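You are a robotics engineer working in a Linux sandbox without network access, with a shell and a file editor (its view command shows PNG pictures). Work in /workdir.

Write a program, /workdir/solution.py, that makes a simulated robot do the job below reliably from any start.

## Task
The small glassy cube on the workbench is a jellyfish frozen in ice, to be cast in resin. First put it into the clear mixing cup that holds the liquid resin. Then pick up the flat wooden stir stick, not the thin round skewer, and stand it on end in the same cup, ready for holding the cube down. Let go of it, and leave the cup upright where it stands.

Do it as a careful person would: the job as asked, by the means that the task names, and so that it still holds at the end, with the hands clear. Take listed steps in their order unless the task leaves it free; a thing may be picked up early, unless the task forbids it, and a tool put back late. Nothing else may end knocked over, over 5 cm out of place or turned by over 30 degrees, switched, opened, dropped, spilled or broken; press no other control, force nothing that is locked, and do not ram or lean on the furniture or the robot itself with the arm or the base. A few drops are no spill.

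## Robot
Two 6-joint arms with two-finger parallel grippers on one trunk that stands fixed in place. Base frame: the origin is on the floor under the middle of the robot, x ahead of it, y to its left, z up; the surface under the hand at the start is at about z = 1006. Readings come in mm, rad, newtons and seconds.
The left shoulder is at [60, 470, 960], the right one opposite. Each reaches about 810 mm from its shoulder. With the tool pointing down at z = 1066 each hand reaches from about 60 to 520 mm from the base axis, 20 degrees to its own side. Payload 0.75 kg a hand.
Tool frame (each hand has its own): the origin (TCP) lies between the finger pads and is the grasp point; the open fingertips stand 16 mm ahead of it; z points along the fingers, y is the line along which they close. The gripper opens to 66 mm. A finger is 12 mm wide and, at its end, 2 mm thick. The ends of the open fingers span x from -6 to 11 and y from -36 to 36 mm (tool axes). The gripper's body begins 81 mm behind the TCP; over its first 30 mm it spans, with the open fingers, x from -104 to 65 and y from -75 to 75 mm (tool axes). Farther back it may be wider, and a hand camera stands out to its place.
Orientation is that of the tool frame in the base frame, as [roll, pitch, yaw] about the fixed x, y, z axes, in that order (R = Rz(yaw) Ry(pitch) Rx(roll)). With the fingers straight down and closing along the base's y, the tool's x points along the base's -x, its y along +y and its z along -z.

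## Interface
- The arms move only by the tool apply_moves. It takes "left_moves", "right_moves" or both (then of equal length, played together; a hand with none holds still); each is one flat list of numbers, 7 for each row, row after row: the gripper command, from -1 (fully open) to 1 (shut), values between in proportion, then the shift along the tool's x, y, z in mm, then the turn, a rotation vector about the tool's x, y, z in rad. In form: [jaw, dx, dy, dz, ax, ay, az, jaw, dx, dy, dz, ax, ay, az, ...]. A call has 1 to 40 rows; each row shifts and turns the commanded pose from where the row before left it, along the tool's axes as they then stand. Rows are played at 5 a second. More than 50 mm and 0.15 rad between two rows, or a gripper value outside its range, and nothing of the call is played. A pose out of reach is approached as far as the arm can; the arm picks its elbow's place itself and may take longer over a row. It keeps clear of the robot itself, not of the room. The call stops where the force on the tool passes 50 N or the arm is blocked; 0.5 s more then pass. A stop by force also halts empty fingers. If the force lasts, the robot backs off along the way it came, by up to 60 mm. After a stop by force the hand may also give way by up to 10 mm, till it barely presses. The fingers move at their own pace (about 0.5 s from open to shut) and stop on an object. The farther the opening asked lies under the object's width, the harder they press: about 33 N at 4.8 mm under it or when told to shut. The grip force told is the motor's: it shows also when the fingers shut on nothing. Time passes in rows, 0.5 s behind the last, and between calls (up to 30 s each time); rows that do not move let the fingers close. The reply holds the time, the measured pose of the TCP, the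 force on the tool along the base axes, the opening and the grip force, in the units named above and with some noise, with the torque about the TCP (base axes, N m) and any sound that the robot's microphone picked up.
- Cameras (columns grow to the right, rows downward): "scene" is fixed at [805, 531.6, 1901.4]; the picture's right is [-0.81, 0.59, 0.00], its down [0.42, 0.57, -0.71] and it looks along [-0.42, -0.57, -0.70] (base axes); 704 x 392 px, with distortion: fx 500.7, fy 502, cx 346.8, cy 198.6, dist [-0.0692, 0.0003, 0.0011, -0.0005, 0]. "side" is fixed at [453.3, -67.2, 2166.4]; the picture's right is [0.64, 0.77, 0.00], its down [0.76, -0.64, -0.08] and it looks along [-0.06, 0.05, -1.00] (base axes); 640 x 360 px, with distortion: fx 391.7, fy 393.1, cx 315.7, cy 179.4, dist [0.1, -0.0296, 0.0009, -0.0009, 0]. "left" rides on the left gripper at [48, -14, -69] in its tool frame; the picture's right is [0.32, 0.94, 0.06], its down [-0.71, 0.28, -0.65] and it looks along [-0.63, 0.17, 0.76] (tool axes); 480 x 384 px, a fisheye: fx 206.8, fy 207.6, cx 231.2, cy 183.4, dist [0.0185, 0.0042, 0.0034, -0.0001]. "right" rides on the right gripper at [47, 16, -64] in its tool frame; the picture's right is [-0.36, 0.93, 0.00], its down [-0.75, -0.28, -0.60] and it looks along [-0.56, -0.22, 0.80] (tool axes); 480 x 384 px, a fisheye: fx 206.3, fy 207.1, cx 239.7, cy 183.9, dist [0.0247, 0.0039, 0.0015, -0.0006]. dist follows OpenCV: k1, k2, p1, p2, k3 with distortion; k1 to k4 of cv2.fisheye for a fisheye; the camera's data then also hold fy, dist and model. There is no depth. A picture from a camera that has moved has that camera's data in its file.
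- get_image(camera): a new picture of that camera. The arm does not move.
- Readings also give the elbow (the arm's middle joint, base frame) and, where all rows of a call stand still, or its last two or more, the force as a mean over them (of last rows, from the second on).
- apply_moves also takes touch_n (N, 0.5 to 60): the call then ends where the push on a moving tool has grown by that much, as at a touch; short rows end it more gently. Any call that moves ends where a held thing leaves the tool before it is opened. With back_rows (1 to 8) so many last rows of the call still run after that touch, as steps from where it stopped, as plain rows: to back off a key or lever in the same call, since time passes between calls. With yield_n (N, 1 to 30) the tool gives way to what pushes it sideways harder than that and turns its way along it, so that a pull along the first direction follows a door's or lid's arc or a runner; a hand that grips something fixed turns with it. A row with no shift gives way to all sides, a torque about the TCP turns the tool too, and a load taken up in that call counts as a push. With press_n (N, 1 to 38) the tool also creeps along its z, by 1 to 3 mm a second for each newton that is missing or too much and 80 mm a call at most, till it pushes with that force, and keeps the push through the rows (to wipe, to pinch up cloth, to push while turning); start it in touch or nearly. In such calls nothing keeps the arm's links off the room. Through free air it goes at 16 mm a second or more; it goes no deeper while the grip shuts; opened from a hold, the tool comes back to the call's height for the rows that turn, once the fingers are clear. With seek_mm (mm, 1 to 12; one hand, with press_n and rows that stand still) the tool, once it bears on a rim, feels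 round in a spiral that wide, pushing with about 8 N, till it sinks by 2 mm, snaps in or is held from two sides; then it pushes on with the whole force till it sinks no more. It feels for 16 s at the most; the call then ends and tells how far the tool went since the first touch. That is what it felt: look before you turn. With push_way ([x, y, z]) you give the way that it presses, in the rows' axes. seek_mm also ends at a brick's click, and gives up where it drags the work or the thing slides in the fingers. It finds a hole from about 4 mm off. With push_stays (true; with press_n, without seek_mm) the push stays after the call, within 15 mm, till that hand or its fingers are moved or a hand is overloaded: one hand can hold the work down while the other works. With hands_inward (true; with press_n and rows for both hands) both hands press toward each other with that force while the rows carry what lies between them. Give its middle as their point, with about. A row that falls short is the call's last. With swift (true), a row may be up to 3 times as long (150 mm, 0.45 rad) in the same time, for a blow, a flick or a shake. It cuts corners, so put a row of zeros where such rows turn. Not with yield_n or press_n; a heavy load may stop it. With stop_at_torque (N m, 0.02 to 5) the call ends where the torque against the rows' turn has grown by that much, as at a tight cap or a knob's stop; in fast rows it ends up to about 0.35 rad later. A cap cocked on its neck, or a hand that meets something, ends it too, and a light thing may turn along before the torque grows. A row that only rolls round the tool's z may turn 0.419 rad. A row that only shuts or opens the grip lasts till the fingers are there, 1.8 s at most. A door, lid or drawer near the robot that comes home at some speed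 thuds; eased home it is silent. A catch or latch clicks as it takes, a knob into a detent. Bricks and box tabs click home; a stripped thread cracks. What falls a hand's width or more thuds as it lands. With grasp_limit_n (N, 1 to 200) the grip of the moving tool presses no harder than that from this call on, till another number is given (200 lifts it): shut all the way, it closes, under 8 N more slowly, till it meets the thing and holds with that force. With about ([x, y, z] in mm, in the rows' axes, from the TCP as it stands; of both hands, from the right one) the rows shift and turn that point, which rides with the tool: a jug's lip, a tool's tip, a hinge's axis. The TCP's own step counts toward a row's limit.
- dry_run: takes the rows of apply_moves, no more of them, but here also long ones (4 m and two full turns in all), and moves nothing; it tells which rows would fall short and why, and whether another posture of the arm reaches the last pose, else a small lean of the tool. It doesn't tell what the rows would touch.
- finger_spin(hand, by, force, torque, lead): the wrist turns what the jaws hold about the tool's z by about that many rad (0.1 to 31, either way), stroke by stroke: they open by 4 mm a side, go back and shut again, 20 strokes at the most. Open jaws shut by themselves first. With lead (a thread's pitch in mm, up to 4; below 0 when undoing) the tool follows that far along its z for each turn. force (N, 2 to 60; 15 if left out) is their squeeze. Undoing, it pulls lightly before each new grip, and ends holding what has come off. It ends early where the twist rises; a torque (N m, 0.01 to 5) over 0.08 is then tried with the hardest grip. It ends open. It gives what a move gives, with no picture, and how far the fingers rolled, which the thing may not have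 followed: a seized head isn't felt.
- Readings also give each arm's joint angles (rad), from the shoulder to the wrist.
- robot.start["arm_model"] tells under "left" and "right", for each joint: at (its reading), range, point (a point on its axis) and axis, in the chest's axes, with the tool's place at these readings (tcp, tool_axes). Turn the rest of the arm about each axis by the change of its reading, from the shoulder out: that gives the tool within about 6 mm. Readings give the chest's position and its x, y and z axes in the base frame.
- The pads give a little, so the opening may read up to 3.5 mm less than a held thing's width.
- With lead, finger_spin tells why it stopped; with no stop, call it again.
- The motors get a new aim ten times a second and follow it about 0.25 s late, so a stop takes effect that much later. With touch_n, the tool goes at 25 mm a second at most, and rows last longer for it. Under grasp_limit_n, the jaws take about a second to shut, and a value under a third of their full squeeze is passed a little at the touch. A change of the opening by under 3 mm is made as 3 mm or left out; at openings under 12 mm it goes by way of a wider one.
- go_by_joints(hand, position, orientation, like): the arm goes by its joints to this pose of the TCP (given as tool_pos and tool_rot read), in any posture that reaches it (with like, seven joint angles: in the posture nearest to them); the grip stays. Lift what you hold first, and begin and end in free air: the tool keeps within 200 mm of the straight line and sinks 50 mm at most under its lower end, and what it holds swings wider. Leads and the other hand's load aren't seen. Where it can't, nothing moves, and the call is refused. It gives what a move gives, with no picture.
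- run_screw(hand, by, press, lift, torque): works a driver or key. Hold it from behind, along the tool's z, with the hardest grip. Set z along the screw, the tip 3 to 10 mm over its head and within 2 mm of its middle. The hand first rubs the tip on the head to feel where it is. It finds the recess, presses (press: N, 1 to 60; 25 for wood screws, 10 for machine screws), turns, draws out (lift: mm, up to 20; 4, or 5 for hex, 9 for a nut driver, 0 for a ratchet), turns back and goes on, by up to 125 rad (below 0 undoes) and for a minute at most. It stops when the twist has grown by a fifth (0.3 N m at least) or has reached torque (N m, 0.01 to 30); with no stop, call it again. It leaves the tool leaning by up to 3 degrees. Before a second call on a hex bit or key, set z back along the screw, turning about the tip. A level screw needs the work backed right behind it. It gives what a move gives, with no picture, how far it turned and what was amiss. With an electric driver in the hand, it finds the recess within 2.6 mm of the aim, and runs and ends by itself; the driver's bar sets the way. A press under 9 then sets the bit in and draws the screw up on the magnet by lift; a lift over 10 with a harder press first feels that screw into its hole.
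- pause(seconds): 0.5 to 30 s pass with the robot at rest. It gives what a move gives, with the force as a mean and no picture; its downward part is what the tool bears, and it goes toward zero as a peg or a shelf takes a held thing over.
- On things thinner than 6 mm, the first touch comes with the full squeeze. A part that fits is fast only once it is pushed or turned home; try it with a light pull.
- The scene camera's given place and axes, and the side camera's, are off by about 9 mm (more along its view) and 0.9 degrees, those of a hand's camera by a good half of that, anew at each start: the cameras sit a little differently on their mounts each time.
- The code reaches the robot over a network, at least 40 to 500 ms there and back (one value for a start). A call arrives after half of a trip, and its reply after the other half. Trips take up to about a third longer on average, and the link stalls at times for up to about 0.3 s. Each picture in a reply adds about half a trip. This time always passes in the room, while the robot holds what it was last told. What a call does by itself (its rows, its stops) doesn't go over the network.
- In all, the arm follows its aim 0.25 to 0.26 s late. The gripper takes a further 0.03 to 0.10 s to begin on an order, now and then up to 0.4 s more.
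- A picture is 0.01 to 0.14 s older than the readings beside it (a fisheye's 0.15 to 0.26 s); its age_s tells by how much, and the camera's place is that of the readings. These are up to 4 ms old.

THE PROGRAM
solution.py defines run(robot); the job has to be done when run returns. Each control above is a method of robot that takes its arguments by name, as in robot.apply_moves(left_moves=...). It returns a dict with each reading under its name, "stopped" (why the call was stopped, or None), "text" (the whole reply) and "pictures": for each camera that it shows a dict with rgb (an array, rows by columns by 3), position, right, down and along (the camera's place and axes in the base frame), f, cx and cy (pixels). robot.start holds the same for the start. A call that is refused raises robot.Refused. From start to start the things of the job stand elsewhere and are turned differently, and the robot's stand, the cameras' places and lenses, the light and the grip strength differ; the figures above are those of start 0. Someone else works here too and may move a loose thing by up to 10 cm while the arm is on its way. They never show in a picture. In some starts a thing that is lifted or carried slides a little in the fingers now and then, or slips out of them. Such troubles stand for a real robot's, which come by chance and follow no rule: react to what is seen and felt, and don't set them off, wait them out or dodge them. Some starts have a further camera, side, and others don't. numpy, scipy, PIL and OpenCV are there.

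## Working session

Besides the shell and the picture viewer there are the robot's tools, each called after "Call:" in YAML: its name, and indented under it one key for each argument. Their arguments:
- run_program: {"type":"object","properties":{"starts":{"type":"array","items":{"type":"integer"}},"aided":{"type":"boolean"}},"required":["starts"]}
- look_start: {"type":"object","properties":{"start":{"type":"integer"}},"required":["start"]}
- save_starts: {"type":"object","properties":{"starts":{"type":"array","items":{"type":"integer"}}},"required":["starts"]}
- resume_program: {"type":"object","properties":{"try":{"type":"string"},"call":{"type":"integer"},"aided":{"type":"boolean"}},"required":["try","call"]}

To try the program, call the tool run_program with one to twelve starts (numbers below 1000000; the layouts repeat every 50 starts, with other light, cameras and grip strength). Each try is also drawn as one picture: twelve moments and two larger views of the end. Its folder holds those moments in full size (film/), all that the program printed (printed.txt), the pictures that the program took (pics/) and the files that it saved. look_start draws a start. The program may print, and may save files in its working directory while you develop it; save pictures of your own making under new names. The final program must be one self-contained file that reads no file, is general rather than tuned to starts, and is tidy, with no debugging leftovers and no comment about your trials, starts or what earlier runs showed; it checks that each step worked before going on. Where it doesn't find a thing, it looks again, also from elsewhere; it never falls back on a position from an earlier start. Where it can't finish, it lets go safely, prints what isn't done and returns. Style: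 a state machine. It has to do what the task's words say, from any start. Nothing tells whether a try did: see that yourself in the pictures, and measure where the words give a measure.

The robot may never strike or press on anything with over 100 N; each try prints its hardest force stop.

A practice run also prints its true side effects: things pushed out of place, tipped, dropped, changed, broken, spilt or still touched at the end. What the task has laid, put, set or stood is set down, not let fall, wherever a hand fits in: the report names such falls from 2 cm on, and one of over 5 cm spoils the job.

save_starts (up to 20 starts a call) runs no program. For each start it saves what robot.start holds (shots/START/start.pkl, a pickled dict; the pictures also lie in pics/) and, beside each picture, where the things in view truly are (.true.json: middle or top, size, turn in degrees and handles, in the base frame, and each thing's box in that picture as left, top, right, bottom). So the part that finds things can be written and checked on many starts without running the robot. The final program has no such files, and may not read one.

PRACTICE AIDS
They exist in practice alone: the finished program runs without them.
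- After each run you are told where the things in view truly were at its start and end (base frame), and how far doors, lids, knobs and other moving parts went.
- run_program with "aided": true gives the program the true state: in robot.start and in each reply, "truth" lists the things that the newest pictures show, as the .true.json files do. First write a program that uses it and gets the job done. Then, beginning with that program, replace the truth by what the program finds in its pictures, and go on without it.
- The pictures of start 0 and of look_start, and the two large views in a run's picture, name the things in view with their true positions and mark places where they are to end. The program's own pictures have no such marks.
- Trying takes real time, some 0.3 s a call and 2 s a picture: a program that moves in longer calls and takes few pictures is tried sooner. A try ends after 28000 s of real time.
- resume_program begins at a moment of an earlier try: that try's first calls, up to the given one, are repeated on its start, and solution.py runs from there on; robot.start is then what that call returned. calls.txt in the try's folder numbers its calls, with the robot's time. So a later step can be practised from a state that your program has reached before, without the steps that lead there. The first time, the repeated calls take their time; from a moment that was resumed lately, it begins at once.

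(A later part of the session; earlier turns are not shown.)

```bash
cd /workdir && cat src/c2_scene.py
```

```text
# ---------------------------------------------------------------- estimation

Measurement = namedtuple("Measurement", "values slopes noise")   # values = slopes @ unknowns + noise
Outline = namedtuple("Outline", "channel pixels slopes usable pixels_per_mm")
Fit = namedtuple("Fit", "filter measurement share overlap")
Blob = namedtuple("Blob", "votes middle heading")


class Filter:
    """A Kalman filter over named groups of unknowns."""

    def __init__(self, spreads):
        ends = np.cumsum([len(spread) for spread in spreads.values()])
        self.slots = dict(zip(spreads, np.split(np.arange(ends[-1]), ends)))
        self.mean = np.zeros(ends[-1])
        self.covariance = np.diag(np.concatenate(list(spreads.values())) ** 2.0)
        self.strain = 0.0     # how far the last update moved the mean, in squared deviations
        self.surprise = 0.0   # -2 log of the last measurement's likelihood

    def __getitem__(self, group):
        return self.mean[self.slots[group]]

    def __setitem__(self, group, values):
        self.mean[self.slots[group]] = values

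    def copy(self):
        twin = copy.copy(self)
        twin.mean, twin.covariance = self.mean.copy(), self.covariance.copy()
        return twin

    def drift(self, group, spread, keep=1.0):
        """Keep this share of a group's values, and let them change by about spread."""
        slot = self.slots[group]
        self.mean[slot] *= keep
        self.covariance[slot] *= keep
        self.covariance[:, slot] *= keep
        self.covariance[slot, slot] += np.square(spread)

    def linearise(self, function, groups):
        """The value of a function of the mean, and its slopes with respect to these groups."""
        value = function()
        slopes = np.zeros((*value.shape, len(self.mean)))
        for i in np.concatenate([self.slots[group] for group in groups]):
            if self.covariance[i, i] > 0:
                self.mean[i] += 1e-4
                slopes[..., i] = (function() - value) / 1e-4
                self.mean[i] -= 1e-4
        return value, slopes

    def updated(self, measurement):
        values, slopes, noise = measurement
        cross = slopes @ self.covariance
        root = np.linalg.cholesky(cross @ slopes.T + noise)
        white = linalg.solve_triangular(root, np.c_[values - slopes @ self.mean, cross], lower=True)
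        miss, gain = white[:, 0], white[:, 1:]
        result = self.copy()
        result.mean += miss @ gain
        result.covariance -= gain.T @ gain
        result.strain = linalg.solve_triangular(root.T, miss) @ slopes @ (miss @ gain)
        result.surprise = miss @ miss + 2 * np.log(root.diagonal()).sum()
        return result


class Clutter:
    """A map of the other things on the bench. Near, steep and recent views count most."""

    CELL = 4.0
    KINDS = {"low": (33.0, 0.0), "tall": (141.0, 7.0)}   # height, and margin round the footprint

    def __init__(self, low, high):
        self.grid = level_grid(low, high, self.CELL)
        self.weight = np.zeros(self.grid.shape[:2])
        self.votes = dict.fromkeys(self.KINDS, 0.0)
        self.room = dict.fromkeys(self.KINDS, self.weight + 200)   # signed distance to the footprints

    def add(self, view, pixels, eye):
        """Take in a view, given the cells' pixels in it and the camera's x, y and height over them."""
        weight = view.read("clear", pixels) * (1 - view.read("tin", pixels)) * (1 - view.read("cube", pixels))
        weight *= (400 * eye[2] / ((self.grid - eye) ** 2).sum(2)) ** 2
        keep = 1 - np.minimum(weight, 0.4)
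        self.weight = keep * self.weight + weight
        for kind in self.KINDS:
            self.votes[kind] = keep * self.votes[kind] + weight * view.read(kind, pixels)
            taken = np.uint8(self.votes[kind] > 0.45 * self.weight + 0.02)
            outside, inside = (cv2.distanceTransform(cells, cv2.DIST_L2, 5) for cells in (1 - taken, taken))
            self.room[kind] = self.CELL * np.minimum(outside - inside + taken - 0.5, 50)

    def distance(self, points, bench):
        """How far each point is from the nearest of these things; below zero inside one."""
        cells = (points - self.grid[0, 0]).T[:2] / self.CELL
        gaps = []
        for kind, (height, margin) in self.KINDS.items():
            aside = ndimage.map_coordinates(self.room[kind], cells, order=1, cval=200) - margin
            gaps.append(np.maximum(aside, points[:, 2] - bench - height))
        return np.min(gaps, axis=0)


class Scene:
    """What is known about the bench, the things, the cameras and the hands.

    A thing's place is "bench", "cup", the name of the hand that holds it, or None while it
    is not found. Its unknowns, like those of a camera or a hand, are a shift and a rotation
    vector; the spreads below are given in that order.
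    """

    CAMERA_ERROR = np.array([5.0, 5.0, 9.5, 0.009, 0.009, 0.009])
    JOINT_OFFSETS = np.array([0.014, 0.008, 0.008, 0.045, 0.022, 0.03])
    HAND_ERROR = np.array([3.2, 3.2, 3.2, 0.014, 0.014, 0.014])   # beyond what the offsets explain
    CREPT = np.array([0.8, 0.8, 0, 0, 0, 0.01])                   # on the bench, from look to look
    PUSHED = np.array([40.0, 40.0, 0, 0, 0, 0.4])                 # on the bench, all at once
    SLID = np.array([7.0, 0.5, 7.0, 0.02, 0.25, 0.03])            # between the fingers, all at once
    MOST_STRAIN = 40.0

    def __init__(self, arms, cameras):
        self.arms = arms
        spreads = {"bench": [40.0], "scale": [0.05]}
        for name in USUAL_SIZE:
            spreads.update({name: np.zeros(6), name + " size": [0.012, 0.012, 0.015]})
        for name in cameras:
            spreads[name + " camera"] = (0.65 if name in arms else 1.0) * self.CAMERA_ERROR
        for name in arms:
            spreads.update({name: self.HAND_ERROR, name + " joints": self.JOINT_OFFSETS})
        self.filter = Filter(spreads)
        self.filter["bench"] = min(arm.reading[2, 3] for arm in arms.values()) - 150
        self.last_joints = {name: arm.joints for name, arm in arms.items()}
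        # The joints' offsets turn a hand in any posture, but shift it only as it leaves the first one.
        self.zeroed = {name: np.r_[arm.jacobian[:3], np.zeros((3, 6))] for name, arm in arms.items()}
        shoulders = np.array([arm.shoulder[:2] for arm in arms.values()])
        self.clutter = Clutter(shoulders.min(0) + [60, -400], shoulders.max(0) + [850, 400])
        self.place, self.axes = dict.fromkeys(USUAL_SIZE), {}
        self.spots = []        # where things have been seen to lie, so the bench is known to be
        self.handled = set()   # the things that have been in a hand

    # ---- the estimate

    @property
    def bench(self):
        return self.filter["bench"][0]

    def size(self, name):
        size = USUAL_SIZE[name] * np.exp(self.filter["scale"] + self.filter[name + " size"])
        return size[[0, 0, 2]] if name in TAPER else size

    def hand(self, name):
        arm = self.arms[name]
        motion = (arm.jacobian - self.zeroed[name]) @ self.filter[name + " joints"]
        return displaced(arm.reading, motion + self.filter[name])

    def camera(self, view):
        arm = self.arms.get(view.camera)
        given = self.hand(arm.name) @ arm.bracket if arm else view.pose
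        return given @ displaced(np.eye(4), self.filter[view.camera + " camera"])

    def held(self, name):
        """A thing's pose against its place, such as the hand that holds it."""
        unknowns = self.filter[name]
        return frame(unknowns[:3], np.eye(3) if name in TAPER else turn(unknowns[3:]) @ self.axes[name])

    def pose(self, name):
        if self.place[name] in self.arms:
            return self.hand(self.place[name]) @ self.held(name)
        return shifted(self.held(name), (self.bench + self.size(name)[2] / 2) * UP)

    def on_bench(self, points):
        """Whether the bench is known to be under all these points."""
        hull = cv2.convexHull(np.float32(self.spots))
        return all(cv2.pointPolygonTest(hull, (x, y), True) > -15 for x, y, _ in points)

    # ---- what happens between looks

    def put(self, name, place, pose, spread):
        """Start anew with a thing's pose, given against its place."""
        self.place[name], self.axes[name] = place, pose[:3, :3]
        self.filter.drift(name, spread, keep=0)
        self.filter[name] = np.r_[pose[:3, 3], 0, 0, 0]

    def grip(self, name, arm):
        """The fingers have shut on a thing, and so squared and centred it."""
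        held = np.linalg.solve(self.hand(arm.name), self.pose(name))
        side = held[:3, np.abs(held[1, :3]).argmax()]
        axes = turn(np.cross(side, [0, np.sign(side[1]), 0])) @ held[:3, :3]
        self.put(name, arm.name, frame(held[:3, 3] * [1, 0, 1], axes), [2.5, 0.8, 2.5, 0.04, 0.1, 0.04])
        self.handled.add(name)

    def lose(self, name):
        """A thing has left the fingers by itself; the cube may now lie on another face."""
        self.place[name] = None
        if name == "cube":
            self.filter.drift("cube size", 0.1)

    def let_time_pass(self):
        for name, arm in self.arms.items():
            change = min(0.14 + 0.35 * np.linalg.norm(arm.joints - self.last_joints[name]), 0.8)
            self.filter.drift(name, change * self.HAND_ERROR, keep=np.sqrt(1 - change ** 2))
            self.last_joints[name] = arm.joints
        self.filter.drift("bench", 0.3)
        for name, place in self.place.items():
            self.filter.drift(name, 0.15 * self.SLID if place in self.arms else self.CREPT)
            self.filter.drift(name + " size", 0.002)

    # ---- fitting shapes to masks

    def pixels(self, view, points):
        local = transform(np.linalg.inv(self.camera(view)), points.reshape(-1, 3))
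        return view.lens.project(local).reshape(*points.shape[:-1], 2)

    def silhouette(self, view, name):
        corners = SHAPES[name] * self.size(name)
        local = transform(np.linalg.solve(self.camera(view), self.pose(name)), corners)
        return view.lens.project(view.lens.outline(local) @ local)

    def outlines(self, view, name):
        """Where a thing, or the view's own "fingers", should show, and how that depends on the unknowns."""
        groups, lens = {view.camera + " camera"}, view.lens
        if name == "fingers":
            bodies = [("hidden", finger_wedge(self.arms[view.camera].opening, sign)) for sign in (-1, 1)]
        else:
            bodies = [(part, SHAPES[part]) for part in (("cup", "mouth") if name == "cup" else (name,))]
            groups |= {"bench", "scale", name, name + " size"}
            groups |= {hand + part for hand in self.arms for part in ("", " joints")
                       if hand in (view.camera, self.place[name])}

        def to_camera():
            body = self.hand(view.camera) if name == "fingers" else self.pose(name) * [*self.size(name), 1]
            return np.linalg.solve(self.camera(view), body)

        matrix, slopes = self.filter.linearise(to_camera, groups)
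        for channel, corners in bodies:
            local = lens.outline(transform(matrix, corners)) @ corners
            points = transform(matrix, local)
            pixels = lens.project(points)
            per_mm = 100 * np.stack([lens.project(points + step) - pixels for step in np.eye(3) / 100], -1)
            usable = local[:, 2] > (-10 if name == "fingers" else -np.inf)
            yield Outline(channel, pixels, per_mm @ (local @ slopes[:3, :3] + slopes[:3, 3:]).swapaxes(0, 1),
                          usable, lens.focal[0] / np.linalg.norm(points, axis=1))

    def rough_measurement(self, view, name):
        """The shift of a thing's whole silhouette onto its mask."""
        outline = next(self.outlines(view, name))
        slopes = np.average(outline.slopes, axis=0, weights=view.read("clear", outline.pixels[None])[0] + 1e-3)
        shift = view.best_shift(name, outline.pixels, slopes @ self.filter.covariance @ slopes.T)
        return Measurement(shift + slopes @ self.filter.mean, slopes, np.eye(2))

    def edge_measurement(self, view, name, reach):
        """The distances from a thing's outlines to the edges of its masks, up to reach pixels."""
        parts = []
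        for outline in self.outlines(view, name):
            normals = outward_normals(outline.pixels)
            offsets, steepness = view.edges(outline.channel, outline.pixels, normals, reach)
            errors = np.hypot(0.13 / steepness, 0.3 * outline.pixels_per_mm) * np.hypot(1, 3 * offsets / reach)
            rows = np.c_[offsets, errors, normals, np.einsum("ni,nij->nj", normals, outline.slopes)]
            parts.append(rows[np.isfinite(offsets) & outline.usable])
        offsets, errors, normals, slopes = np.split(np.vstack(parts), [1, 2, 4], axis=1)
        if len(offsets) < 6:
            return None
        # Neighbouring points err alike, and a whole mask may be a little shifted, swollen or shrunk.
        noise = np.diag(errors[:, 0] ** 2) * max(len(offsets) / 16, 1) + 0.1 * (normals @ normals.T + 1)
        return Measurement(offsets[:, 0] + slopes @ self.filter.mean, slopes, noise)

    def align(self, view, name, prior):
        """Fit a thing to one view, starting from prior; the estimate itself stays as it is."""
        estimate, self.filter = self.filter, prior
        if name != "fingers":
            self.filter = prior.updated(self.rough_measurement(view, name))
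        share = overlap = 0.0
        for reach in (20, 12, 7, 4, 4):
            measurement = self.edge_measurement(view, name, reach)
            self.filter = prior.updated(measurement) if measurement else prior
        if measurement and name != "fingers":
            share, overlap = view.compare(name, self.silhouette(view, name))
        fit, self.filter = Fit(self.filter, measurement, share, overlap), estimate
        return fit

    # ---- finding and following things

    def blob(self, views, name, grid):
        """The strongest sign of a thing on a grid over the bench; each view has one vote."""
        _, width, height = self.size(name)
        points = grid + (self.bench + height / 2) * UP
        votes = sum(view.shows(name, self.pixels(view, points)) for view in views)
        votes = cv2.GaussianBlur(votes, (0, 0), 0.2 * width / np.linalg.norm(grid[1, 0] - grid[0, 0]))
        labels, _ = ndimage.label(votes >= 0.6 * votes.max(), np.ones((3, 3)))
        cells = grid[labels == labels.flat[votes.argmax()]]
        spread = cells - cells.mean(0)
        return Blob(votes.max(), cells.mean(0), heading_of(np.linalg.eigh(spread.T @ spread)[1][:, 2]))

    def guess_bench(self, views):
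        """Take the height at which the views agree best on where the things are."""
        heights = min(arm.reading[2, 3] for arm in self.arms.values()) - np.arange(150, 650, 12.0)
        votes = []
        for height in heights:
            self.filter["bench"] = height
            votes.append(sum(self.blob(views, name, self.clutter.grid[::3, ::3]).votes for name in USUAL_SIZE))
        self.filter["bench"] = heights[np.argmax(ndimage.gaussian_filter1d(votes, 1.5))]

    def votes_in_cup(self, views, name):
        """How many views show the cube afloat in the cup, or the stick rising steeply out of it."""
        width, _, height = self.size("cup")
        if name == "cube":
            probes = (ring(1, 0, 8) * np.c_[[0, 10, 20]][:, None]).reshape(-1, 1, 3) + ring(5, 0, 4)
            probes = np.vstack([probes + (FLOATING_HEIGHT + rise) * height * UP for rise in (-0.15, -0.05, 0.05)])
        else:
            feet = np.vstack([ring(share * width, 0, 8) for share in (0.1, 0.35)])
            ways = unit(ring(0.47 * width, height, 48)[:, None] - feet)
            lengths = np.linspace(0.7, 0.95, 6) * self.size("stick")[0]
            probes = (feet[:, None] + lengths[:, None] * ways[:, :, None]).reshape(-1, len(lengths), 3)
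        probes = probes + self.pose("cup")[:3, 3] - height / 2 * UP
        return sum(view.shows(name, self.pixels(view, probes)).mean(1) for view in views).max()

    def jolts(self, view, name):
        """Guesses at how a thing has moved, if it has."""
        if self.place[name] in self.arms:
            return [np.array([0, 0, 0, 0, pitch, 0]) for pitch in (0, -0.3, 0.3)]
        spot = self.held(name)[:3, 3]
        blob = self.blob([view], name, spot + level_grid((-200, -200), (200, 200), 5))
        askew = (blob.heading - heading_of(self.held(name)[:, 0]) + np.pi / 2) % np.pi - np.pi / 2
        angles = {"cube": (-0.5, 0.5), "stick": (askew,)}.get(name, (0,))
        return [np.r_[blob.middle - spot, angle * UP] for angle in angles if blob.votes > 0.4]

    def agreement(self, views, name):
        """Each view that shows the thing where it is thought to be adds to this; each that should, but doesn't, takes away."""
        matches = [view.compare(name, self.silhouette(view, name)) for view in views]
        return sum(share * (overlap - 0.3) for share, overlap in matches)

    def refine(self, views, name):
        """Update the estimate by each view that shows the thing about where it was. Tells whether any does."""
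        before = self.filter
        for view in views:
            fit = self.align(view, name, self.filter)
            if fit.overlap > 0.45 and fit.filter.strain < self.MOST_STRAIN:
                self.filter = fit.filter
        return self.filter is not before

    def jump(self, view, name, evidence):
        """Let the thing move all at once, if the view gives this much evidence for it. Tells whether it does."""
        steady, fits = self.filter, []
        for jolt in self.jolts(view, name):
            loose = steady.copy()
            loose.drift(name, self.SLID if self.place[name] in self.arms else self.PUSHED)
            loose[name] += jolt
            fits.append(self.align(view, name, loose))
        fit = max(fits, key=lambda fit: fit.overlap, default=None)
        if (fit and fit.share > 0.35 and fit.overlap > 0.6
                and steady.updated(fit.measurement).surprise > fit.filter.surprise + evidence):
            self.filter = fit.filter
        return self.filter is not steady

    def track(self, views, name, evidence):
        """Take the thing as having stayed or moved, whichever suits the views better. Tells whether it shows."""
        before, options = self.filter, []
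        showing = [view for view in views if view.has(name)]
        if self.refine(showing, name):
            options.append((0.02 - self.agreement(views, name), self.filter))
        for view in showing:
            self.filter = before
            if self.jump(view, name, evidence):
                self.refine([other for other in showing if other is not view], name)
                options.append((-self.agreement(views, name), self.filter))
        self.filter = cheapest(options)[1] if options else before
        return bool(options)

    def discover(self, views, name):
        """Look for a thing all over the bench and in the cup. Tells whether it is found."""
        blob, self.place[name] = self.blob(views, name, self.clutter.grid), None
        may_be_in_cup = name in self.handled and self.place["cup"]
        if may_be_in_cup and self.votes_in_cup(views, name) > max(blob.votes, 0.5) + 0.25:
            self.place[name] = "cup"
        elif blob.votes > 0.6:
            before = self.filter.copy()
            self.put(name, "bench", frame(blob.middle, turn(blob.heading * UP)), self.PUSHED)
            if not self.track(views, name, -np.inf) or self.agreement(views, name) < 0.3:
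                self.filter, self.place[name] = before, None
        return bool(self.place[name])

    def follow(self, views, name):
        """Track a thing, and look for it anew if it is gone. Tells whether it shows."""
        if self.place[name]:
            shows = self.track(views, name, evidence=12)
            if self.place[name] in self.arms or self.agreement(views, name) > -0.2:
                return shows
        return self.discover(views, name)

    def observe(self, views, watched):
        """Update everything by pictures of one moment, and tell which of the watched things they show.

        Things that are not watched only serve as landmarks.
        """
        self.let_time_pass()
        for view in views:
            if view.camera in self.arms and view.camera not in self.place.values():
                fit = self.align(view, "fingers", self.filter)
                if fit.filter.strain < self.MOST_STRAIN:
                    self.filter = fit.filter
        if not self.spots:
            self.guess_bench(views)
        shown = []
        for name in ("tin", "cup", "cube", "stick"):
            if name in watched and self.place[name] != "cup":
                shown += [name] * self.follow(views, name)
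            elif self.place[name] == "bench":
                self.refine([view for view in views if view.has(name)], name)
        for name in shown:
            if self.place[name] == "bench":
                self.spots.extend(transform(self.pose(name), SHAPES[name] * self.size(name))[:, :2])
        plane = (self.bench + Segmenter.FOOTPRINT_HEIGHT) * UP
        for view in views:
            self.clutter.add(view, self.pixels(view, self.clutter.grid + plane), self.camera(view)[:3, 3] - plane)
        for name, arm in self.arms.items():
            arm.calibrate(self.filter[name + " joints"], self.hand(name))
        return shown
```

```bash
cd /workdir && cat src/d_plan.py
```

```text
# ---------------------------------------------------------------- planning

Grasp = namedtuple("Grasp", "cost arm pose opening")
Delivery = namedtuple("Delivery", "cost poses")

CUBE_RELEASE = 7.0     # by how much the fingers open inside the cup
STICK_RELEASE = 45.0   # how wide they open to let the stick go


class Planner:
    """Chooses grasps, ways into the cup and ways between them for the estimated scene."""

    def __init__(self, scene, arms):
        self.scene, self.arms = scene, arms
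        self.random = np.random.default_rng(0)

    def ceiling(self):
        """A height above the things in the working area, where the stick may be standing."""
        standing = self.scene.place["stick"] in ("cup", None)
        return self.scene.bench + (self.scene.size("stick")[0] if standing else 1.08 * self.scene.size("cup")[2])

    def thing_points(self, name, pose):
        half = self.scene.size(name) / 2 - (2.0 if name == "cube" else 0.0)   # its edges are round
        return transform(pose, box_points(-half, half, 22))

    def gap_to_vessel(self, name, points, hollow=False):
        width, _, height = self.scene.size(name)
        offset = points - self.scene.pose(name)[:3, 3]
        radius, z = np.hypot(offset[:, 0], offset[:, 1]), offset[:, 2] + height / 2
        foot, rim = np.array([TAPER[name] * width / 2, 0]), np.array([width / 2, height])
        wall = distance_to_segment(np.c_[radius, z], foot, rim)
        inside = radius < np.interp(z, [0, height], [foot[0], rim[0]])
        return np.where(inside, wall - CUP_WALL if hollow else np.maximum(z - height, -wall), wall).min()

    def gap(self, points, target=None, into_cup=False):
        """The least distance from the points to anything on the bench but the target."""
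        gaps = [self.scene.clutter.distance(points, self.scene.bench).min()]
        for name, place in self.scene.place.items():
            if place != "bench" or name == target:
                continue
            if name in TAPER:
                gaps.append(self.gap_to_vessel(name, points, hollow=into_cup and name == "cup"))
            else:
                local = np.abs(transform(np.linalg.inv(self.scene.pose(name)), points))
                gaps.append(np.linalg.norm(np.maximum(local - self.scene.size(name) / 2, 0), axis=1).min())
        return min(gaps)

    def within_reach(self, arm, pose, pivot=np.zeros(3), margin=0.7):
        """The pose, swung outward about a point of the tool until the arm reaches it."""
        centre = transform(pose, pivot)
        axis = unit(np.cross(pose[:3, 2], (centre - arm.shoulder) * [1, 1, 0]))
        for angle in np.arange(0, 1.2, 0.05):
            axes = turn(angle * axis) @ pose[:3, :3]
            swung = frame(centre - axes @ pivot, axes)
            if arm.joints_for(swung, margin) is not None:
                return swung
        return None

    def raised(self, arm, pose, points):
        """A reachable pose over the given one, with all these points of the tool above the things."""
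        inward = unit((arm.shoulder - pose[:3, 3]) * [1, 1, 0])
        for back in (0, 40, 80, 130, 200):
            goal = shifted(pose, back * inward)
            for _ in range(4):
                missing = self.ceiling() + 25 - transform(goal, points)[:, 2].min()
                goal = self.within_reach(arm, shifted(goal, max(missing, 0) * UP))
                if goal is None or np.linalg.norm(turn_between(pose, goal)) > 0.5 + back / 300:
                    break
                if missing < 1:
                    return goal
        raise StepFailed(f"the {arm.name} hand cannot get above the things")

    def step_up(self, arm, points):
        """Poses for the next stage of a lift: a sidestep away from what is near, and the rise."""
        pose = arm.pose
        in_cup = self.scene.place["cup"] and np.hypot(*(pose - self.scene.pose("cup"))[:2, 3]) < 45

        def gap_on_way(low, high, parts):
            swept = [transform(low + part * (high - low), points) for part in parts]
            return self.gap(np.vstack(swept), into_cup=in_cup)

        top = self.raised(arm, pose, points)
        if gap_on_way(pose, top, np.linspace(0.05, 1, 10)) > 12:
            return pose, top
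        lowest = transform(pose, points)[:, 2].min() - self.scene.bench
        wanted = np.interp(lowest, [0, 40], [6, 16])
        across = unit(pose[:3, 1] * [1, 1, 0])
        steps = sorted((np.linalg.norm([0.4 * ahead, side, 60 * angle]), ahead, side, angle)
                       for ahead in range(-60, 61, 15) for side in range(-15, 16, 5)
                       for angle in np.arange(-3, 4) * 0.04)
        least, best = np.inf, (pose, top)
        for effort, ahead, side, angle in itertools.takewhile(lambda step: step[0] < least, steps):
            aside = displaced(pose, np.r_[ahead * np.cross(across, UP) + side * across, angle * UP])
            above = self.within_reach(arm, shifted(aside, 45 * UP), margin=0.2)
            if above is not None and arm.joints_for(aside, -0.1) is not None:
                cost = effort + 5 * max(wanted - gap_on_way(aside, above, (0.15, 0.6, 1)), 0)
                if cost < least:
                    least, best = cost, (aside, above)
        return best

    def route(self, arm, goal, points):
        """Commanded poses that take the hand and its load to goal, above everything."""
        first, last = arm.inverse(arm.aim)[0], arm.joints_for(goal, 0)
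        if last is None:
            raise StepFailed(f"a pose is out of the {arm.name} arm's reach")
        others = [transform(a.pose, np.array([0, 0, -100.0])) for a in self.arms.values() if a is not arm]

        def room(joints):
            world = transform(arm.pose_at(joints), points)
            return np.array([world[:, 2].min() - self.ceiling(),
                             world[:, 0].min() - arm.shoulder[0],
                             distance_to_segment(world, arm.shoulder, arm.elbow(joints)).min() - 60,
                             *(np.linalg.norm(world - hand, axis=1).min() - 150 for hand in others)])

        ways = [np.array([first, last])]
        for spread in np.linspace(0.1, 1.0, 200):
            detour = spread * self.random.normal([0, -0.4, 0, 0, 0, 0], [0.2, 0.3, 0.4, 0.8, 0.6, 0.8])
            shares = (0.5,) if len(ways) % 2 else (0.15, 0.85)
            vias = [np.clip(first + share * (last - first) + detour,
                            arm.low + [0, 0, 0.5, 0.15, 0.25, 0.15], arm.high - 0.15) for share in shares]
            ways.append(np.array([first, *vias, last]))
        at_first, at_last = room(first), room(last)
        for way in sorted(ways, key=lambda w: np.linalg.norm(np.diff(w, axis=0), axis=1).sum()):
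            marks = np.r_[0, np.cumsum(np.linalg.norm(np.diff(way, axis=0), axis=1))]
            along = np.linspace(0, marks[-1], 41)
            path = np.transpose([np.interp(along, marks, column) for column in way.T])
            if all((room(joints) > np.minimum(np.minimum(at_first + 20 * gone, 40),
                                              at_last + 20 * (marks[-1] - gone)) - 4).all()
                   for joints, gone in zip(path, along)):
                return self.paced(arm, path)
        raise StepFailed(f"no free way for the {arm.name} arm")

    @staticmethod
    def paced(arm, path):
        """Poses along a path of joints, a row apart."""
        poses = [arm.forward(joints) for joints in path]
        effort = [max(np.linalg.norm((b - a)[:3, 3]) / 34, np.linalg.norm(turn_between(a, b)) / 0.12,
                      np.abs(change).max() / 0.15, 1e-6)
                  for a, b, change in zip(poses, poses[1:], np.diff(path, axis=0))]
        marks = np.r_[0, np.cumsum(effort)]
        along = marks[-1] * eased(int(marks[-1]) + 1)
        return [arm.forward(joints) for joints in np.transpose([np.interp(along, marks, c) for c in path.T])]

    def lookout(self, arm):
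        """A pose high on the arm's own side, clear of the work, from which its camera sees the work."""
        target = np.array([arm.shoulder[0] + 450, 0, self.scene.bench])
        if self.scene.place["cup"]:
            target = self.scene.pose("cup")[:3, 3] + [-40, 60 * arm.side, 0]
        for inward in (0, 40, 80):
            height = np.clip(self.scene.bench + 330 - arm.shoulder[2], 180, 340)
            position = arm.shoulder + [220 - inward, -arm.side * (120 - inward), height]
            sight = target - position
            tilt = np.clip(np.arctan2(np.hypot(*sight[:2]), -sight[2]) - 0.1, 0.3, 1.1)
            axes = tool_axes(np.clip(heading_of(sight), -1.7, 1.7), tilt)
            pose = self.within_reach(arm, frame(position, axes))
            if pose is not None:
                return pose
        raise StepFailed(f"the {arm.name} hand has no place to look from")

    def viewpoint(self, arm, spot):
        """A pose from which the hand's camera looks steeply down on a spot."""
        axes = tool_axes(heading_of(spot - arm.shoulder), 0.25)
        position = spot - axes @ (arm.bracket[:3, 3] + [-50, 0, 260])
        return self.raised(arm, frame(position, axes), arm.hand_points())

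    def view_of_cup(self, arm, entry, points):
        """A pose near the entry from which the camera sees the rim past the fingers and their load."""
        rim = self.scene.pose("cup")[:3, 3] + self.scene.size("cup")[2] / 2 * UP
        camera_on_top = entry[2, 0] > 0
        ahead = level(heading_of(np.cross(entry[:3, 1], UP)) + np.pi * camera_on_top)
        clear_sight = -0.05 if camera_on_top else 0.25   # from the tool's z toward the fingers
        options = []
        for back, dip, rise in itertools.product(range(0, 330, 15), np.arange(0, 1.0, 0.12), (25, 55)):
            pose = frame(entry[:3, 3] - back * ahead, turn(dip * np.cross(UP, ahead)) @ entry[:3, :3])
            pose = shifted(pose, (self.ceiling() + rise - transform(pose, points)[:, 2].min()) * UP)
            sight = transform(np.linalg.inv(pose), rim) - arm.bracket[:3, 3]
            off_axis = abs(np.arctan2(-sight[0], sight[2]) - clear_sight)
            if arm.joints_for(pose) is not None:
                options.append((1500 * max(off_axis - 0.15, 0) + back + 300 * dip + rise, pose))
        return cheapest(options)[1] if options else entry

    def cube_grasps(self, arm, pose):
        """Across two faces, the fingertips a little above the middle."""
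        size = self.scene.size("cube")
        for quarter, tilt in itertools.product(range(4), np.arange(-0.2, 1.0, 0.08)):
            heading = heading_of(pose[:, 0]) + quarter * np.pi / 2
            axes = tool_axes(heading, tilt)
            pinch = pose[:3, 3] + 0.1 * size[2] * UP + 4 * level(heading)
            yield Grasp(12 * abs(tilt - 0.4), arm, frame(pinch - axes @ FINGERTIP, axes), FULL_OPENING)

    def stick_grasps(self, arm, pose):
        """Across the edges near an end, the fingertips on the bench, the hand leaning out over that end."""
        length, width, _ = self.scene.size("stick")
        for end, inset, tilt, cant in itertools.product((0, 1), (14, 19, 24, 29, 34),
                                                        np.arange(0.2, 0.7, 0.08), (0, -0.03, 0.03)):
            heading = heading_of(pose[:, 0]) + end * np.pi
            axes = turn(cant * level(heading)) @ tool_axes(heading, tilt)
            pinch = pose[:3, 3] - (length / 2 - inset) * level(heading)
            pinch[2] = self.scene.bench
            yield Grasp(25 * abs(tilt - 0.52) + 0.5 * abs(inset - 22) + 800 * abs(cant),
                        arm, frame(pinch - axes @ FINGERTIP_EDGE, axes), width + 13)

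    def grasps(self, arm, name, pose, margin=1.0, like=None):
        """The arm's grasps of a thing lying at pose, the best first; one like an earlier choice is favoured."""
        options = []
        for grasp in (self.cube_grasps if name == "cube" else self.stick_grasps)(arm, pose):
            joints = arm.joints_for(grasp.pose, margin)
            if joints is None or arm.joints_for(shifted(grasp.pose, 30 * UP), 0) is None:
                continue
            hand = arm.hand_points(grasp.opening)
            points = transform(grasp.pose, hand)
            gap = min(self.gap(np.vstack([points, points + 30 * UP]), name),
                      points[hand[:, 2] < -30, 2].min() - self.scene.bench - 8)
            if gap > -4:
                crowding = 2.0 * max(10 - gap, 0) + 6.0 * max(3 - gap, 0)
                change = min(0.3 * separation(like.pose, grasp.pose), 30) if like else 0
                twist = 3 * abs(joints[5]) + abs(joints[3])
                options.append(grasp._replace(cost=grasp.cost + crowding + change + twist))
        return sorted(options, key=lambda grasp: grasp.cost)

    def cube_delivery(self, arm, held, margin):
        """Entry and release poses that bring the cube as far down to the resin as the hand fits."""
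        cup, height = self.scene.pose("cup")[:3, 3], self.scene.size("cup")[2]
        floating = cup + (FLOATING_HEIGHT - 0.5) * height * UP
        points = np.vstack([arm.hand_points(self.scene.size("cube")[0] + CUBE_RELEASE),
                            self.thing_points("cube", held)])
        upright = held[:3, np.argmax(np.abs(held[2, :3]))]
        level_tilt = np.arctan(upright[0] / upright[2])
        options = sorted((drop + 9 * abs(tilt - level_tilt) + 5 * abs(swing) + 0.2 * abs(ahead), drop, tilt, swing, ahead)
                         for drop in range(12, 49, 3) for tilt in np.arange(0.05, 1.25, 0.07)
                         for swing in (0, -0.4, 0.4) for ahead in (-4, 0, 4, 8, 12))
        for cost, drop, tilt, swing, ahead in options:
            heading = heading_of(cup - arm.shoulder) + swing
            axes = tool_axes(heading, tilt)
            release = frame(floating + drop * UP + ahead * level(heading) - axes @ held[:3, 3], axes)
            if arm.joints_for(release, margin) is None:
                continue
            world = transform(release, points)
            if self.gap(world, "cube", into_cup=True) < 3 + margin:
                continue
            rise = self.scene.bench + height + 16 - world[:, 2].min()
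            entry = self.within_reach(arm, shifted(release, rise * UP), held[:3, 3], margin)
            if entry is not None and np.linalg.norm(turn_between(entry, release)) < 0.45:
                return Delivery(cost, [entry, release])
        return None

    def stick_delivery(self, arm, held, margin):
        """Poses that take the stick's free end down the cup's near wall, as upright as the reach allows."""
        cup = self.scene.pose("cup")[:3, 3]
        width, _, height = self.scene.size("cup")
        down = held[:3, 0] * np.sign(held[:3, 0] @ (held[:3, 3] - FINGERTIP))
        foot = held[:3, 3] + self.scene.size("stick")[0] / 2 * down
        across = unit(np.cross(down, np.cross([0, 1, 0], down)))
        in_tool = np.transpose([np.cross(across, down), across, down])
        rim = width / 2 - CUP_WALL
        # The foot's depth under the rim, and how far inside the rim the stick passes.
        stations = [(-24, 38), (13, 34), (17, 7), (45, 7), (85, 7), (height - CUP_FLOOR, 7)]
        options = []
        for swing in np.arange(-1.2, 1.21, 0.1):
            heading = heading_of(cup - arm.shoulder) + swing
            poses, leans, postures = [], [], []
            for depth, inset in stations:
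                for lean in np.arange(0.1, 0.62, 0.03):
                    axes = tool_axes(heading, lean) @ turn(np.pi * UP) @ in_tool.T
                    ahead = inset - rim + max(depth, 0) * np.tan(lean)
                    pose = frame(cup + ahead * level(heading) + (height / 2 - depth) * UP - axes @ foot, axes)
                    joints = arm.joints_for(pose, margin)
                    if joints is not None and ahead < TAPER["cup"] * rim - 14:
                        poses.append(pose), leans.append(lean), postures.append(joints)
                        break
            if len(poses) < len(stations) or np.abs(np.diff(postures, axis=0)).max() > 0.6:
                continue
            gap = self.gap(transform(poses[-1], arm.hand_points(STICK_RELEASE)), "stick")
            bend = min(joints[4] for joints in postures)
            if gap > 4:
                travel = np.abs(postures[0] - arm.inverse(arm.aim)[0]).sum()
                options.append(Delivery(60 * np.mean(leans[1:]) + 3 * abs(swing) + 40 * max(0.5 - bend, 0)
                                        + 1.5 * max(18 - gap, 0) + 1.5 * travel, poses))
        return cheapest(options)

    def delivery(self, arm, name, held, margin=1.0):
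        """How this arm gets a thing into the cup; held is the thing's pose in the tool frame."""
        return (self.cube_delivery if name == "cube" else self.stick_delivery)(arm, held, margin)

    def direct_grasp(self, name, pose, margin=1.0, like=None):
        """The best grasp from which the same arm also gets the thing into the cup, or None."""
        options = []
        for arm in self.arms.values():
            for grasp in self.grasps(arm, name, pose, margin, like)[:3]:
                delivery = self.delivery(arm, name, np.linalg.solve(grasp.pose, pose), margin)
                if delivery:
                    options.append(grasp._replace(cost=grasp.cost + delivery.cost))
        return cheapest(options)

    def choose_grasp(self, name, like=None):
        """A direct grasp of a thing; failing that, any that lets it be passed on; or None."""
        pose = self.scene.pose(name)
        margins = (0.6, 0.0) if like else (1.0, 0.3)
        for margin in margins:
            if grasp := self.direct_grasp(name, pose, margin, like):
                return grasp
        for margin in margins:
            if options := [g for arm in self.arms.values() for g in self.grasps(arm, name, pose, margin, like)]:
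                return cheapest(options)
        return None

    def stick_sweep(self):
        """An arm, and two poses between which its shut fingertips swing an end of the stick into reach."""
        pose, (length, width, _) = self.scene.pose("stick"), self.scene.size("stick")
        options = []
        for arm, end, angle in itertools.product(self.arms.values(), (-1, 1), (0.3, 0.45)):
            along = end * level(heading_of(pose[:, 0]))
            sense = np.sign(np.cross(UP, along) @ (arm.shoulder - pose[:3, 3]))
            pull = sense * np.cross(UP, along)
            after = self.grasps(arm, "stick", frame(pose[:3, 3], turn(sense * angle * UP) @ pose[:3, :3]), 2.0)
            hand = arm.hand_points(0)
            for inset, lean, roll in itertools.product((16, 26), (0, 0.2, 0.4), (-2.1, -1.1, 1.1, 2.1)):
                spot = pose[:3, 3] + (length / 2 - inset) * along - (width / 2 + 12) * pull
                axes = turn(lean * np.cross(UP, along)) @ tool_axes(heading_of(-pull), 0.2) @ turn(roll * UP)
                first = self.within_reach(arm, frame(spot - axes @ FINGERTIP, axes), FINGERTIP, 1.5)
                if first is None:
                    continue
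                first = shifted(first, (self.scene.bench - transform(first, hand)[:, 2].min()) * UP)
                last = shifted(first, (10 + (length / 2 - inset) * np.tan(angle)) * pull)
                gap = min(self.gap(transform(first, hand), "stick"), self.gap(transform(last, hand), "stick"),
                          transform(first, hand[hand[:, 2] < -30])[:, 2].min() - self.scene.bench)
                if gap > 0:
                    cost = (after[0].cost if after else 100) + 30 * angle + 3 * max(14 - gap, 0)
                    options.append((cost - 0.2 * inset - 20 * abs(first[2, 2]) + abs(roll), arm, first, last))
        if not options:
            raise StepFailed("no hand reaches the stick")
        return cheapest(options)[1:]

    def resting_pose(self, arm, name, held):
        """A hand pose that lays the thing on a bare spot, if possible one from which it can be delivered."""
        middle = np.mean([a.shoulder for a in self.arms.values()], axis=0)
        facing = heading_of(np.cross(np.linalg.inv(held)[:3, 1], UP))   # of the hand, in the thing's frame
        size = self.scene.size(name)
        half = size * [0.5, 0.5, 0] + [15, 15, 0]
        options = []
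        for x, y, swing in itertools.product(range(200, 560, 25), range(-350, 351, 25), (0, 0.35, 0.7)):
            spot = np.array([middle[0] + x, middle[1] + y, self.scene.bench + size[2] / 2])
            pose = frame(spot, turn((heading_of(spot - arm.shoulder) - arm.side * swing - facing) * UP))
            hand, footprint = pose @ np.linalg.inv(held), transform(pose, box_points(-half, half, 20))
            if arm.joints_for(hand) is None or not self.scene.on_bench(footprint):
                continue
            gap = self.gap(np.vstack([transform(hand, arm.hand_points()), footprint]), name)
            if gap > 8:
                farthest = max(np.linalg.norm(spot - a.shoulder) for a in self.arms.values())
                options.append((farthest + 3 * max(40 - gap, 0), pose, hand))
        options.sort(key=lambda option: option[0])
        for _, pose, hand in options[:15]:
            if self.direct_grasp(name, pose):
                return hand
        return options[0][2] if options else None
```

```bash
cd /workdir && cat src/a_base.py src/b_arm.py src/c0_shapes.py
```

```text
"""Put the ice cube into the cup of resin, then stand the stir stick in the same cup.

A small segmentation network outlines the things in each picture. A Kalman filter fits
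their shapes, the bench's height and the errors of the cameras and hands to these
outlines. A state machine (class Job) plans, moves and checks each step with that estimate.
Lengths are in mm, angles in rad, and poses are 4 x 4 matrices in the base frame.
"""
import base64
import copy
import enum
import io
import itertools
import zlib
from collections import namedtuple

import cv2
import numpy as np
from scipy import linalg, ndimage
from scipy.spatial.transform import Rotation

UP = np.array([0.0, 0.0, 1.0])
FULL_OPENING = 66.0
FRICTION = 11.0                              # N; the joints' friction reads as less than this
FINGERTIP = np.array([4.3, 0.0, 16.0])       # middle of the fingers' ends, tool frame
FINGERTIP_EDGE = np.array([9.2, 0.0, 16.0])  # their edge on the side of the hand camera


class StepFailed(Exception):
    """A step did not work out; the state machine looks again and starts it anew."""


def cheapest(options):
    """Of tuples that begin with a cost, the one with the least; None if there are none."""
    return min(options, key=lambda option: option[0], default=None)


# ---------------------------------------------------------------- geometry

def unit(v):
    return v / np.maximum(np.linalg.norm(v, axis=-1, keepdims=True), 1e-9)


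def heading_of(v):
    return np.arctan2(v[1], v[0])


def level(heading):
    """The horizontal unit vector with this heading."""
    return np.array([np.cos(heading), np.sin(heading), 0.0])


def turn(rotvec):
    return cv2.Rodrigues(np.array(rotvec, float))[0]


def turn_between(a, b):
    """The rotation vector that takes pose a to pose b, in a's axes."""
    return Rotation.from_matrix(a[:3, :3].T @ b[:3, :3]).as_rotvec()


def separation(a, b):
    """How far apart two poses are; a turn counts by the way it moves a point 100 mm off."""
    return np.linalg.norm((a - b)[:3, 3]) + 100 * np.linalg.norm(turn_between(a, b))


def frame(position, axes=np.eye(3)):
    pose = np.eye(4)
    pose[:3, :3], pose[:3, 3] = axes, position
    return pose


def shifted(pose, shift):
    return frame(pose[:3, 3] + shift, pose[:3, :3])


def displaced(pose, motion):
    """The pose after a shift and a turn about its own origin, both given in base axes."""
    return frame(pose[:3, 3] + motion[:3], turn(motion[3:]) @ pose[:3, :3])


def motion_between(a, b):
    """The motion by which pose a is displaced to pose b."""
    return np.r_[(b - a)[:3, 3], a[:3, :3] @ turn_between(a, b)]


def transform(pose, points):
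    return points @ pose[:3, :3].T + pose[:3, 3]


def camera_pose(picture):
    axes = np.transpose([picture["right"], picture["down"], picture["along"]])
    return frame(picture["position"], Rotation.from_matrix(axes).as_matrix())


def tool_axes(heading, tilt):
    """Fingers down, then swung out by tilt toward the heading; the camera is underneath."""
    return turn(heading * UP) @ turn([0, np.pi - tilt, 0])


def eased(count):
    """Fractions of a move: about count even steps, with a gentle start and end."""
    steps = np.r_[0.3, 0.65, np.ones(max(count - 2, 0)), 0.7, 0.35] if count > 1 else np.ones(1)
    return np.cumsum(steps) / steps.sum()


def box_points(low, high, spacing):
    """Points on the surface of a box."""
    axes = [np.linspace(a, b, int(np.ceil((b - a) / spacing)) + 1) for a, b in zip(low, high)]
    grid = np.stack(np.meshgrid(*axes), -1).reshape(-1, 3)
    return grid[((grid == low) | (grid == high)).any(1)]


def level_grid(low, high, spacing):
    """The points of a grid at z = 0, indexed by x and then by y."""
    x, y = np.mgrid[low[0]:high[0]:spacing, low[1]:high[1]:spacing]
    return np.dstack([x, y, np.zeros(x.shape)])


def distance_to_segment(points, a, b):
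    along = np.clip((points - a) @ (b - a) / ((b - a) @ (b - a)), 0, 1)
    return np.linalg.norm(points - a - along[:, None] * (b - a), axis=1)


# ---------------------------------------------------------------- arms

class Arm:
    """One arm: its kinematics, its shape and its moves.

    Poses given to it are true poses. They differ from what the motors read by the
    `offsets` of the joints and by a remaining `error`, a shift and a rotation vector.
    """

    HOUSING = np.vstack([box_points((-27, -75, -103), (30, 75, -75), 20),
                         box_points((-104, -21, -140), (-55, 21, -97), 22),
                         box_points((-35, -35, -230), (35, 35, -125), 35)])
    LEAD_DOWN, LEAD_UP = -0.003, -0.022   # the shoulder sticks while its command leads it by less

    def __init__(self, robot, name):
        self.robot, self.name = robot, name
        start = robot.start
        model = start["arm_model"][name]
        shoulder, elbow, wrist = (np.array(model["point"][i]) for i in (1, 3, 5))
        upper = elbow - shoulder
        self.shoulder = shoulder + start["chest position"]
        self.side = np.sign(self.shoulder[1])
        self.links = np.linalg.norm([upper, wrist - elbow, model["tcp"] - wrist], axis=1)
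        outward = np.cross(model["axis"][1], UP)
        self.crank = np.arctan2(upper @ outward, upper[2]) - model["at"][1]
        self.low, self.high = np.array(model["range"])[[0, 1, 3, 4, 5, 6]].T
        self.low[4] = 0.1   # the wrist stays bent one way, clear of its singularity
        self.offsets, self.error = np.zeros(6), np.zeros(6)
        self.jaw = -1.0
        self.take(start)
        self.aim = self.reading
        self.bracket = np.linalg.solve(self.reading, camera_pose(start["pictures"][name]))

    def take(self, reply):
        """Note the arm's readings."""
        position, angles, self.opening, force, moment = (
            reply[f"{self.name}_{key}"]
            for key in ("tool_pos", "tool_rot", "gripper_width", "wrist_force", "moment"))
        self.reading = frame(position, Rotation.from_euler("xyz", angles).as_matrix())
        self.joints, _ = self.inverse(self.reading)
        self.jacobian = self.slopes(self.joints)
        # The upward push on the hand that would account for the torque at the shoulder.
        torque = np.r_[force, 1e3 * np.array(moment)] @ self.jacobian[:, 1]
        self.support = torque / min(self.jacobian[2, 1], -100.0)

    # ---- kinematics

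    def elbow(self, joints):
        pitch = joints[1] + self.crank
        return self.shoulder + self.links[0] * (np.sin(pitch) * level(joints[0]) + np.cos(pitch) * UP)

    def forward(self, joints):
        forearm = turn(joints[0] * UP) @ turn([0, joints[1] + joints[2], 0])
        axes = forearm @ turn(joints[3] * UP) @ turn([0, joints[4], 0]) @ turn(joints[5] * UP)
        return frame(self.elbow(joints) + self.links[1] * forearm[:, 2] + self.links[2] * axes[:, 2], axes)

    def inverse(self, pose):
        """The joints that give this pose, and how much reach is left there."""
        upper, fore, hand = self.links
        wrist = pose[:3, 3] - hand * pose[:3, 2] - self.shoulder
        spare = upper + fore - np.linalg.norm(wrist)
        span = upper + fore - min(max(spare, 2.0), 500.0)
        pitch = np.arctan2(np.hypot(*wrist[:2]), wrist[2])
        first = pitch - np.arccos((upper ** 2 + span ** 2 - fore ** 2) / (2 * upper * span))
        second = pitch + np.arccos((fore ** 2 + span ** 2 - upper ** 2) / (2 * fore * span))
        rest = (turn(heading_of(wrist) * UP) @ turn([0, second, 0])).T @ pose[:3, :3]
        return np.array([heading_of(wrist), first - self.crank, second - first + self.crank,
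                         heading_of(rest[:, 2]), np.arctan2(np.hypot(*rest[:2, 2]), rest[2, 2]),
                         np.arctan2(rest[2, 1], -rest[2, 0])]), spare

    def slopes(self, joints):
        """How the hand shifts and turns with each joint."""
        pose, elbow = self.forward(joints), self.elbow(joints)
        wrist = pose[:3, 3] - self.links[2] * pose[:3, 2]
        hinge = np.cross(UP, level(joints[0]))
        bend = pose[:3, :3] @ level(np.pi / 2 - joints[5])
        axes = np.array([UP, hinge, hinge, unit(wrist - elbow), bend, pose[:3, 2]])
        levers = pose[:3, 3] - [self.shoulder, self.shoulder, elbow, wrist, wrist, wrist]
        return np.c_[np.cross(axes, levers), axes].T

    def calibrate(self, offsets, pose):
        """Take over the joints' offsets and the true pose that goes with the present reading."""
        self.offsets = offsets
        self.error = motion_between(self.forward(self.joints + offsets), pose)

    def pose_at(self, joints):
        return displaced(self.forward(joints + self.offsets), self.error)

    @property
    def pose(self):
        return self.pose_at(self.joints)

    def joints_for(self, pose, margin=1.0):
        """The joints' readings at a true pose, or None if it is too near the end of the arm's range."""
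        joints, spare = self.inverse(displaced(pose, -self.error))
        joints -= self.offsets
        room = np.minimum(joints - self.low, self.high - joints).min()
        return joints if spare > 3 + 9 * margin and room > 0.02 + 0.07 * margin else None

    def hand_points(self, opening=FULL_OPENING):
        """Points on the hand's surface in the tool frame."""
        back = np.r_[0:65:8, 73, 91]
        edges = np.interp(back, [0, 73], [-0.7, -26.5]), np.interp(back, [0, 73], [9.2, 24.5])
        outside = opening / 2 + np.interp(back, [0, 64, 75], [2, 30, 26.5])
        fingers = [np.c_[x, sign * outside, FINGERTIP[2] - back]
                   for x in (*edges, np.mean(edges, 0)) for sign in (-1, 1)]
        camera = self.bracket[:3, 3] + 12 * unit(box_points(-np.ones(3), np.ones(3), 1))
        return np.vstack([*fingers, self.HOUSING, camera])

    # ---- moves

    def play(self, aims, **options):
        """Send the commanded pose through these poses, a row for each."""
        for first in range(0, len(aims), 40):
            rows, last = [], self.aim
            for aim in aims[first:first + 40]:
                rows += [self.jaw, *last[:3, :3].T @ (aim - last)[:3, 3], *turn_between(last, aim)]
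                last = aim
            reply = self.robot.apply_moves(**{self.name + "_moves": [float(v) for v in rows]}, **options)
            self.take(reply)
            self.aim = self.reading if reply["stopped"] else last
            if reply["stopped"]:
                raise StepFailed(reply["stopped"])

    def straight(self, goal, step):
        """Move the commanded pose to goal along a line, as far as the joints allow."""
        motion = motion_between(self.aim, goal)
        distance, angle = np.linalg.norm(motion.reshape(2, 3), axis=1)
        count = int(max(distance / step, angle / min(step / 120, 0.08))) + 1
        path = [self.inverse(displaced(self.aim, part * motion))[0] for part in eased(count)]
        self.play([self.forward(np.clip(joints, self.low + 0.01, self.high - 0.01)) for joints in path])

    def line(self, pose, step=25.0):
        self.straight(self.forward(self.joints_for(pose, margin=-np.inf)), step)

    def nudge(self, shift, step=8.0):
        self.straight(shifted(self.aim, shift), step)

    def close_in(self, pose, step=10.0):
        """Move by what still separates the hand from pose, whatever the joints' lag."""
        joints = self.joints_for(pose, margin=-np.inf)
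        wanted, lead = np.array([joints[1], self.inverse(self.aim)[0][1]]) - self.joints[1]
        if abs(wanted) > 0.002:
            joints[1] += max(self.LEAD_DOWN - lead, 0) if wanted > 0 else min(self.LEAD_UP - lead, 0)
        goal = self.forward(joints)
        lag = (self.aim - self.reading)[:3, 3]
        lag *= min(1.0, 35.0 / max(np.linalg.norm(lag), 1.0))
        twist = np.clip(turn_between(self.reading, self.aim), -0.05, 0.05)
        self.straight(frame(goal[:3, 3] + lag, goal[:3, :3] @ turn(twist)), step)

    def creep(self, pose):
        """Go to pose along a line in short stages, making up for the joints' lag at each."""
        start = self.pose
        for part in np.linspace(0, 1, int(separation(start, pose) / 18) + 2)[1:]:
            self.close_in(displaced(start, part * motion_between(start, pose)))

    def settle(self, pose, across, height):
        """Correct the hand's place until it is this near to pose."""
        for _ in range(5):
            miss = (pose - self.pose)[:3, 3]
            askew = np.linalg.norm(turn_between(self.pose, pose))
            if np.hypot(*miss[:2]) < across and abs(miss[2]) < height and askew < across / 60:
                break
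            self.close_in(pose)

    def touch_down(self, pose):
        """Lower the hand toward pose in small steps until the bench pushes back, then ease the push."""
        for _ in range(20):
            miss = (pose - self.pose)[:3, 3]
            held_up = (self.reading - self.aim)[2, 3] > 22
            if held_up or self.support > FRICTION * (1.0 if miss[2] > -4 else 1.3):
                break
            self.nudge(np.r_[0.6 * miss[:2] * (miss[2] < -5), min(miss[2] + 10, -3)])
        if abs(self.pose[2, 3] - pose[2, 3]) > 12:
            raise StepFailed(f"the {self.name} hand does not feel the bench where it should be")
        for _ in range(5):
            if self.support > 0.65 * FRICTION:
                self.nudge(2 * UP)

    def lift_off(self):
        """Raise the hand just clear of the bench."""
        start = self.reading[2, 3]
        for _ in range(10):
            if self.reading[2, 3] < start + 1.5:
                self.nudge(3.5 * UP)

    def open_to(self, opening):
        self.jaw = float(np.clip(1 - 2 * opening / FULL_OPENING, -1, 1))
        self.play([self.aim])

    def shut(self):
        """Close with a rising force, so that nothing is flicked away."""
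        self.jaw = 1.0
        for force in (4, 7.5, 10, 14, 200):
            self.play([self.aim], grasp_limit_n=force)


# ---------------------------------------------------------------- things

# Usual sizes (length, width, height); the filter finds how far the real ones differ.
USUAL_SIZE = {"cube": np.array([47.0, 47.0, 39.0]), "stick": np.array([205.0, 22.6, 3.4]),
              "cup": np.array([98.0, 98.0, 129.5]), "tin": np.array([77.5, 77.5, 113.0])}
TAPER = {"cup": 0.84, "tin": 1.0}   # foot's width over rim's width
FLOATING_HEIGHT = 0.63              # of the floating cube's middle, as a share of the cup's height
CUP_WALL = 2.0
CUP_FLOOR = 3.0


def ring(radius, z, count=28):
    angles = np.arange(count) * 2 * np.pi / count
    return np.c_[radius * np.cos(angles), radius * np.sin(angles), np.full(count, z)]


def rounded_box(radii):
    """Corners of a unit box whose edges are rounded by these radii along x, y and z."""
    arc = unit(np.array(list(itertools.product((0, 1), repeat=3))[1:], float))
    corner = np.unique(0.5 - np.array(radii) * (1 - arc), axis=0)
    return np.vstack([corner * signs for signs in itertools.product((-1, 1), repeat=3)])


# The convex bodies that the network outlines, as fractions of their thing's size.
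SHAPES = {"cube": rounded_box([0.12, 0.12, 0.085]),
          "stick": rounded_box([0.02, 0.18, 0.0]),
          "cup": np.vstack([ring(0.425, -0.49), ring(0.51, 0.495)]),
          "mouth": ring(0.51, 0.495),
          "tin": np.vstack([ring(0.5, -0.5), ring(0.5, 0.5)])}


def finger_wedge(opening, sign):
    """Corners of the last 40 mm of a finger, in the tool frame."""
    tip = itertools.product((-0.7, 9.2), (0.0, 1.9), [16.0])
    back = itertools.product((-14.8, 17.2), (3.9, 19.3), [-24.0])
    return (np.array([*tip, *back]) + [0, opening / 2, 0]) * [1, sign, 1]
```

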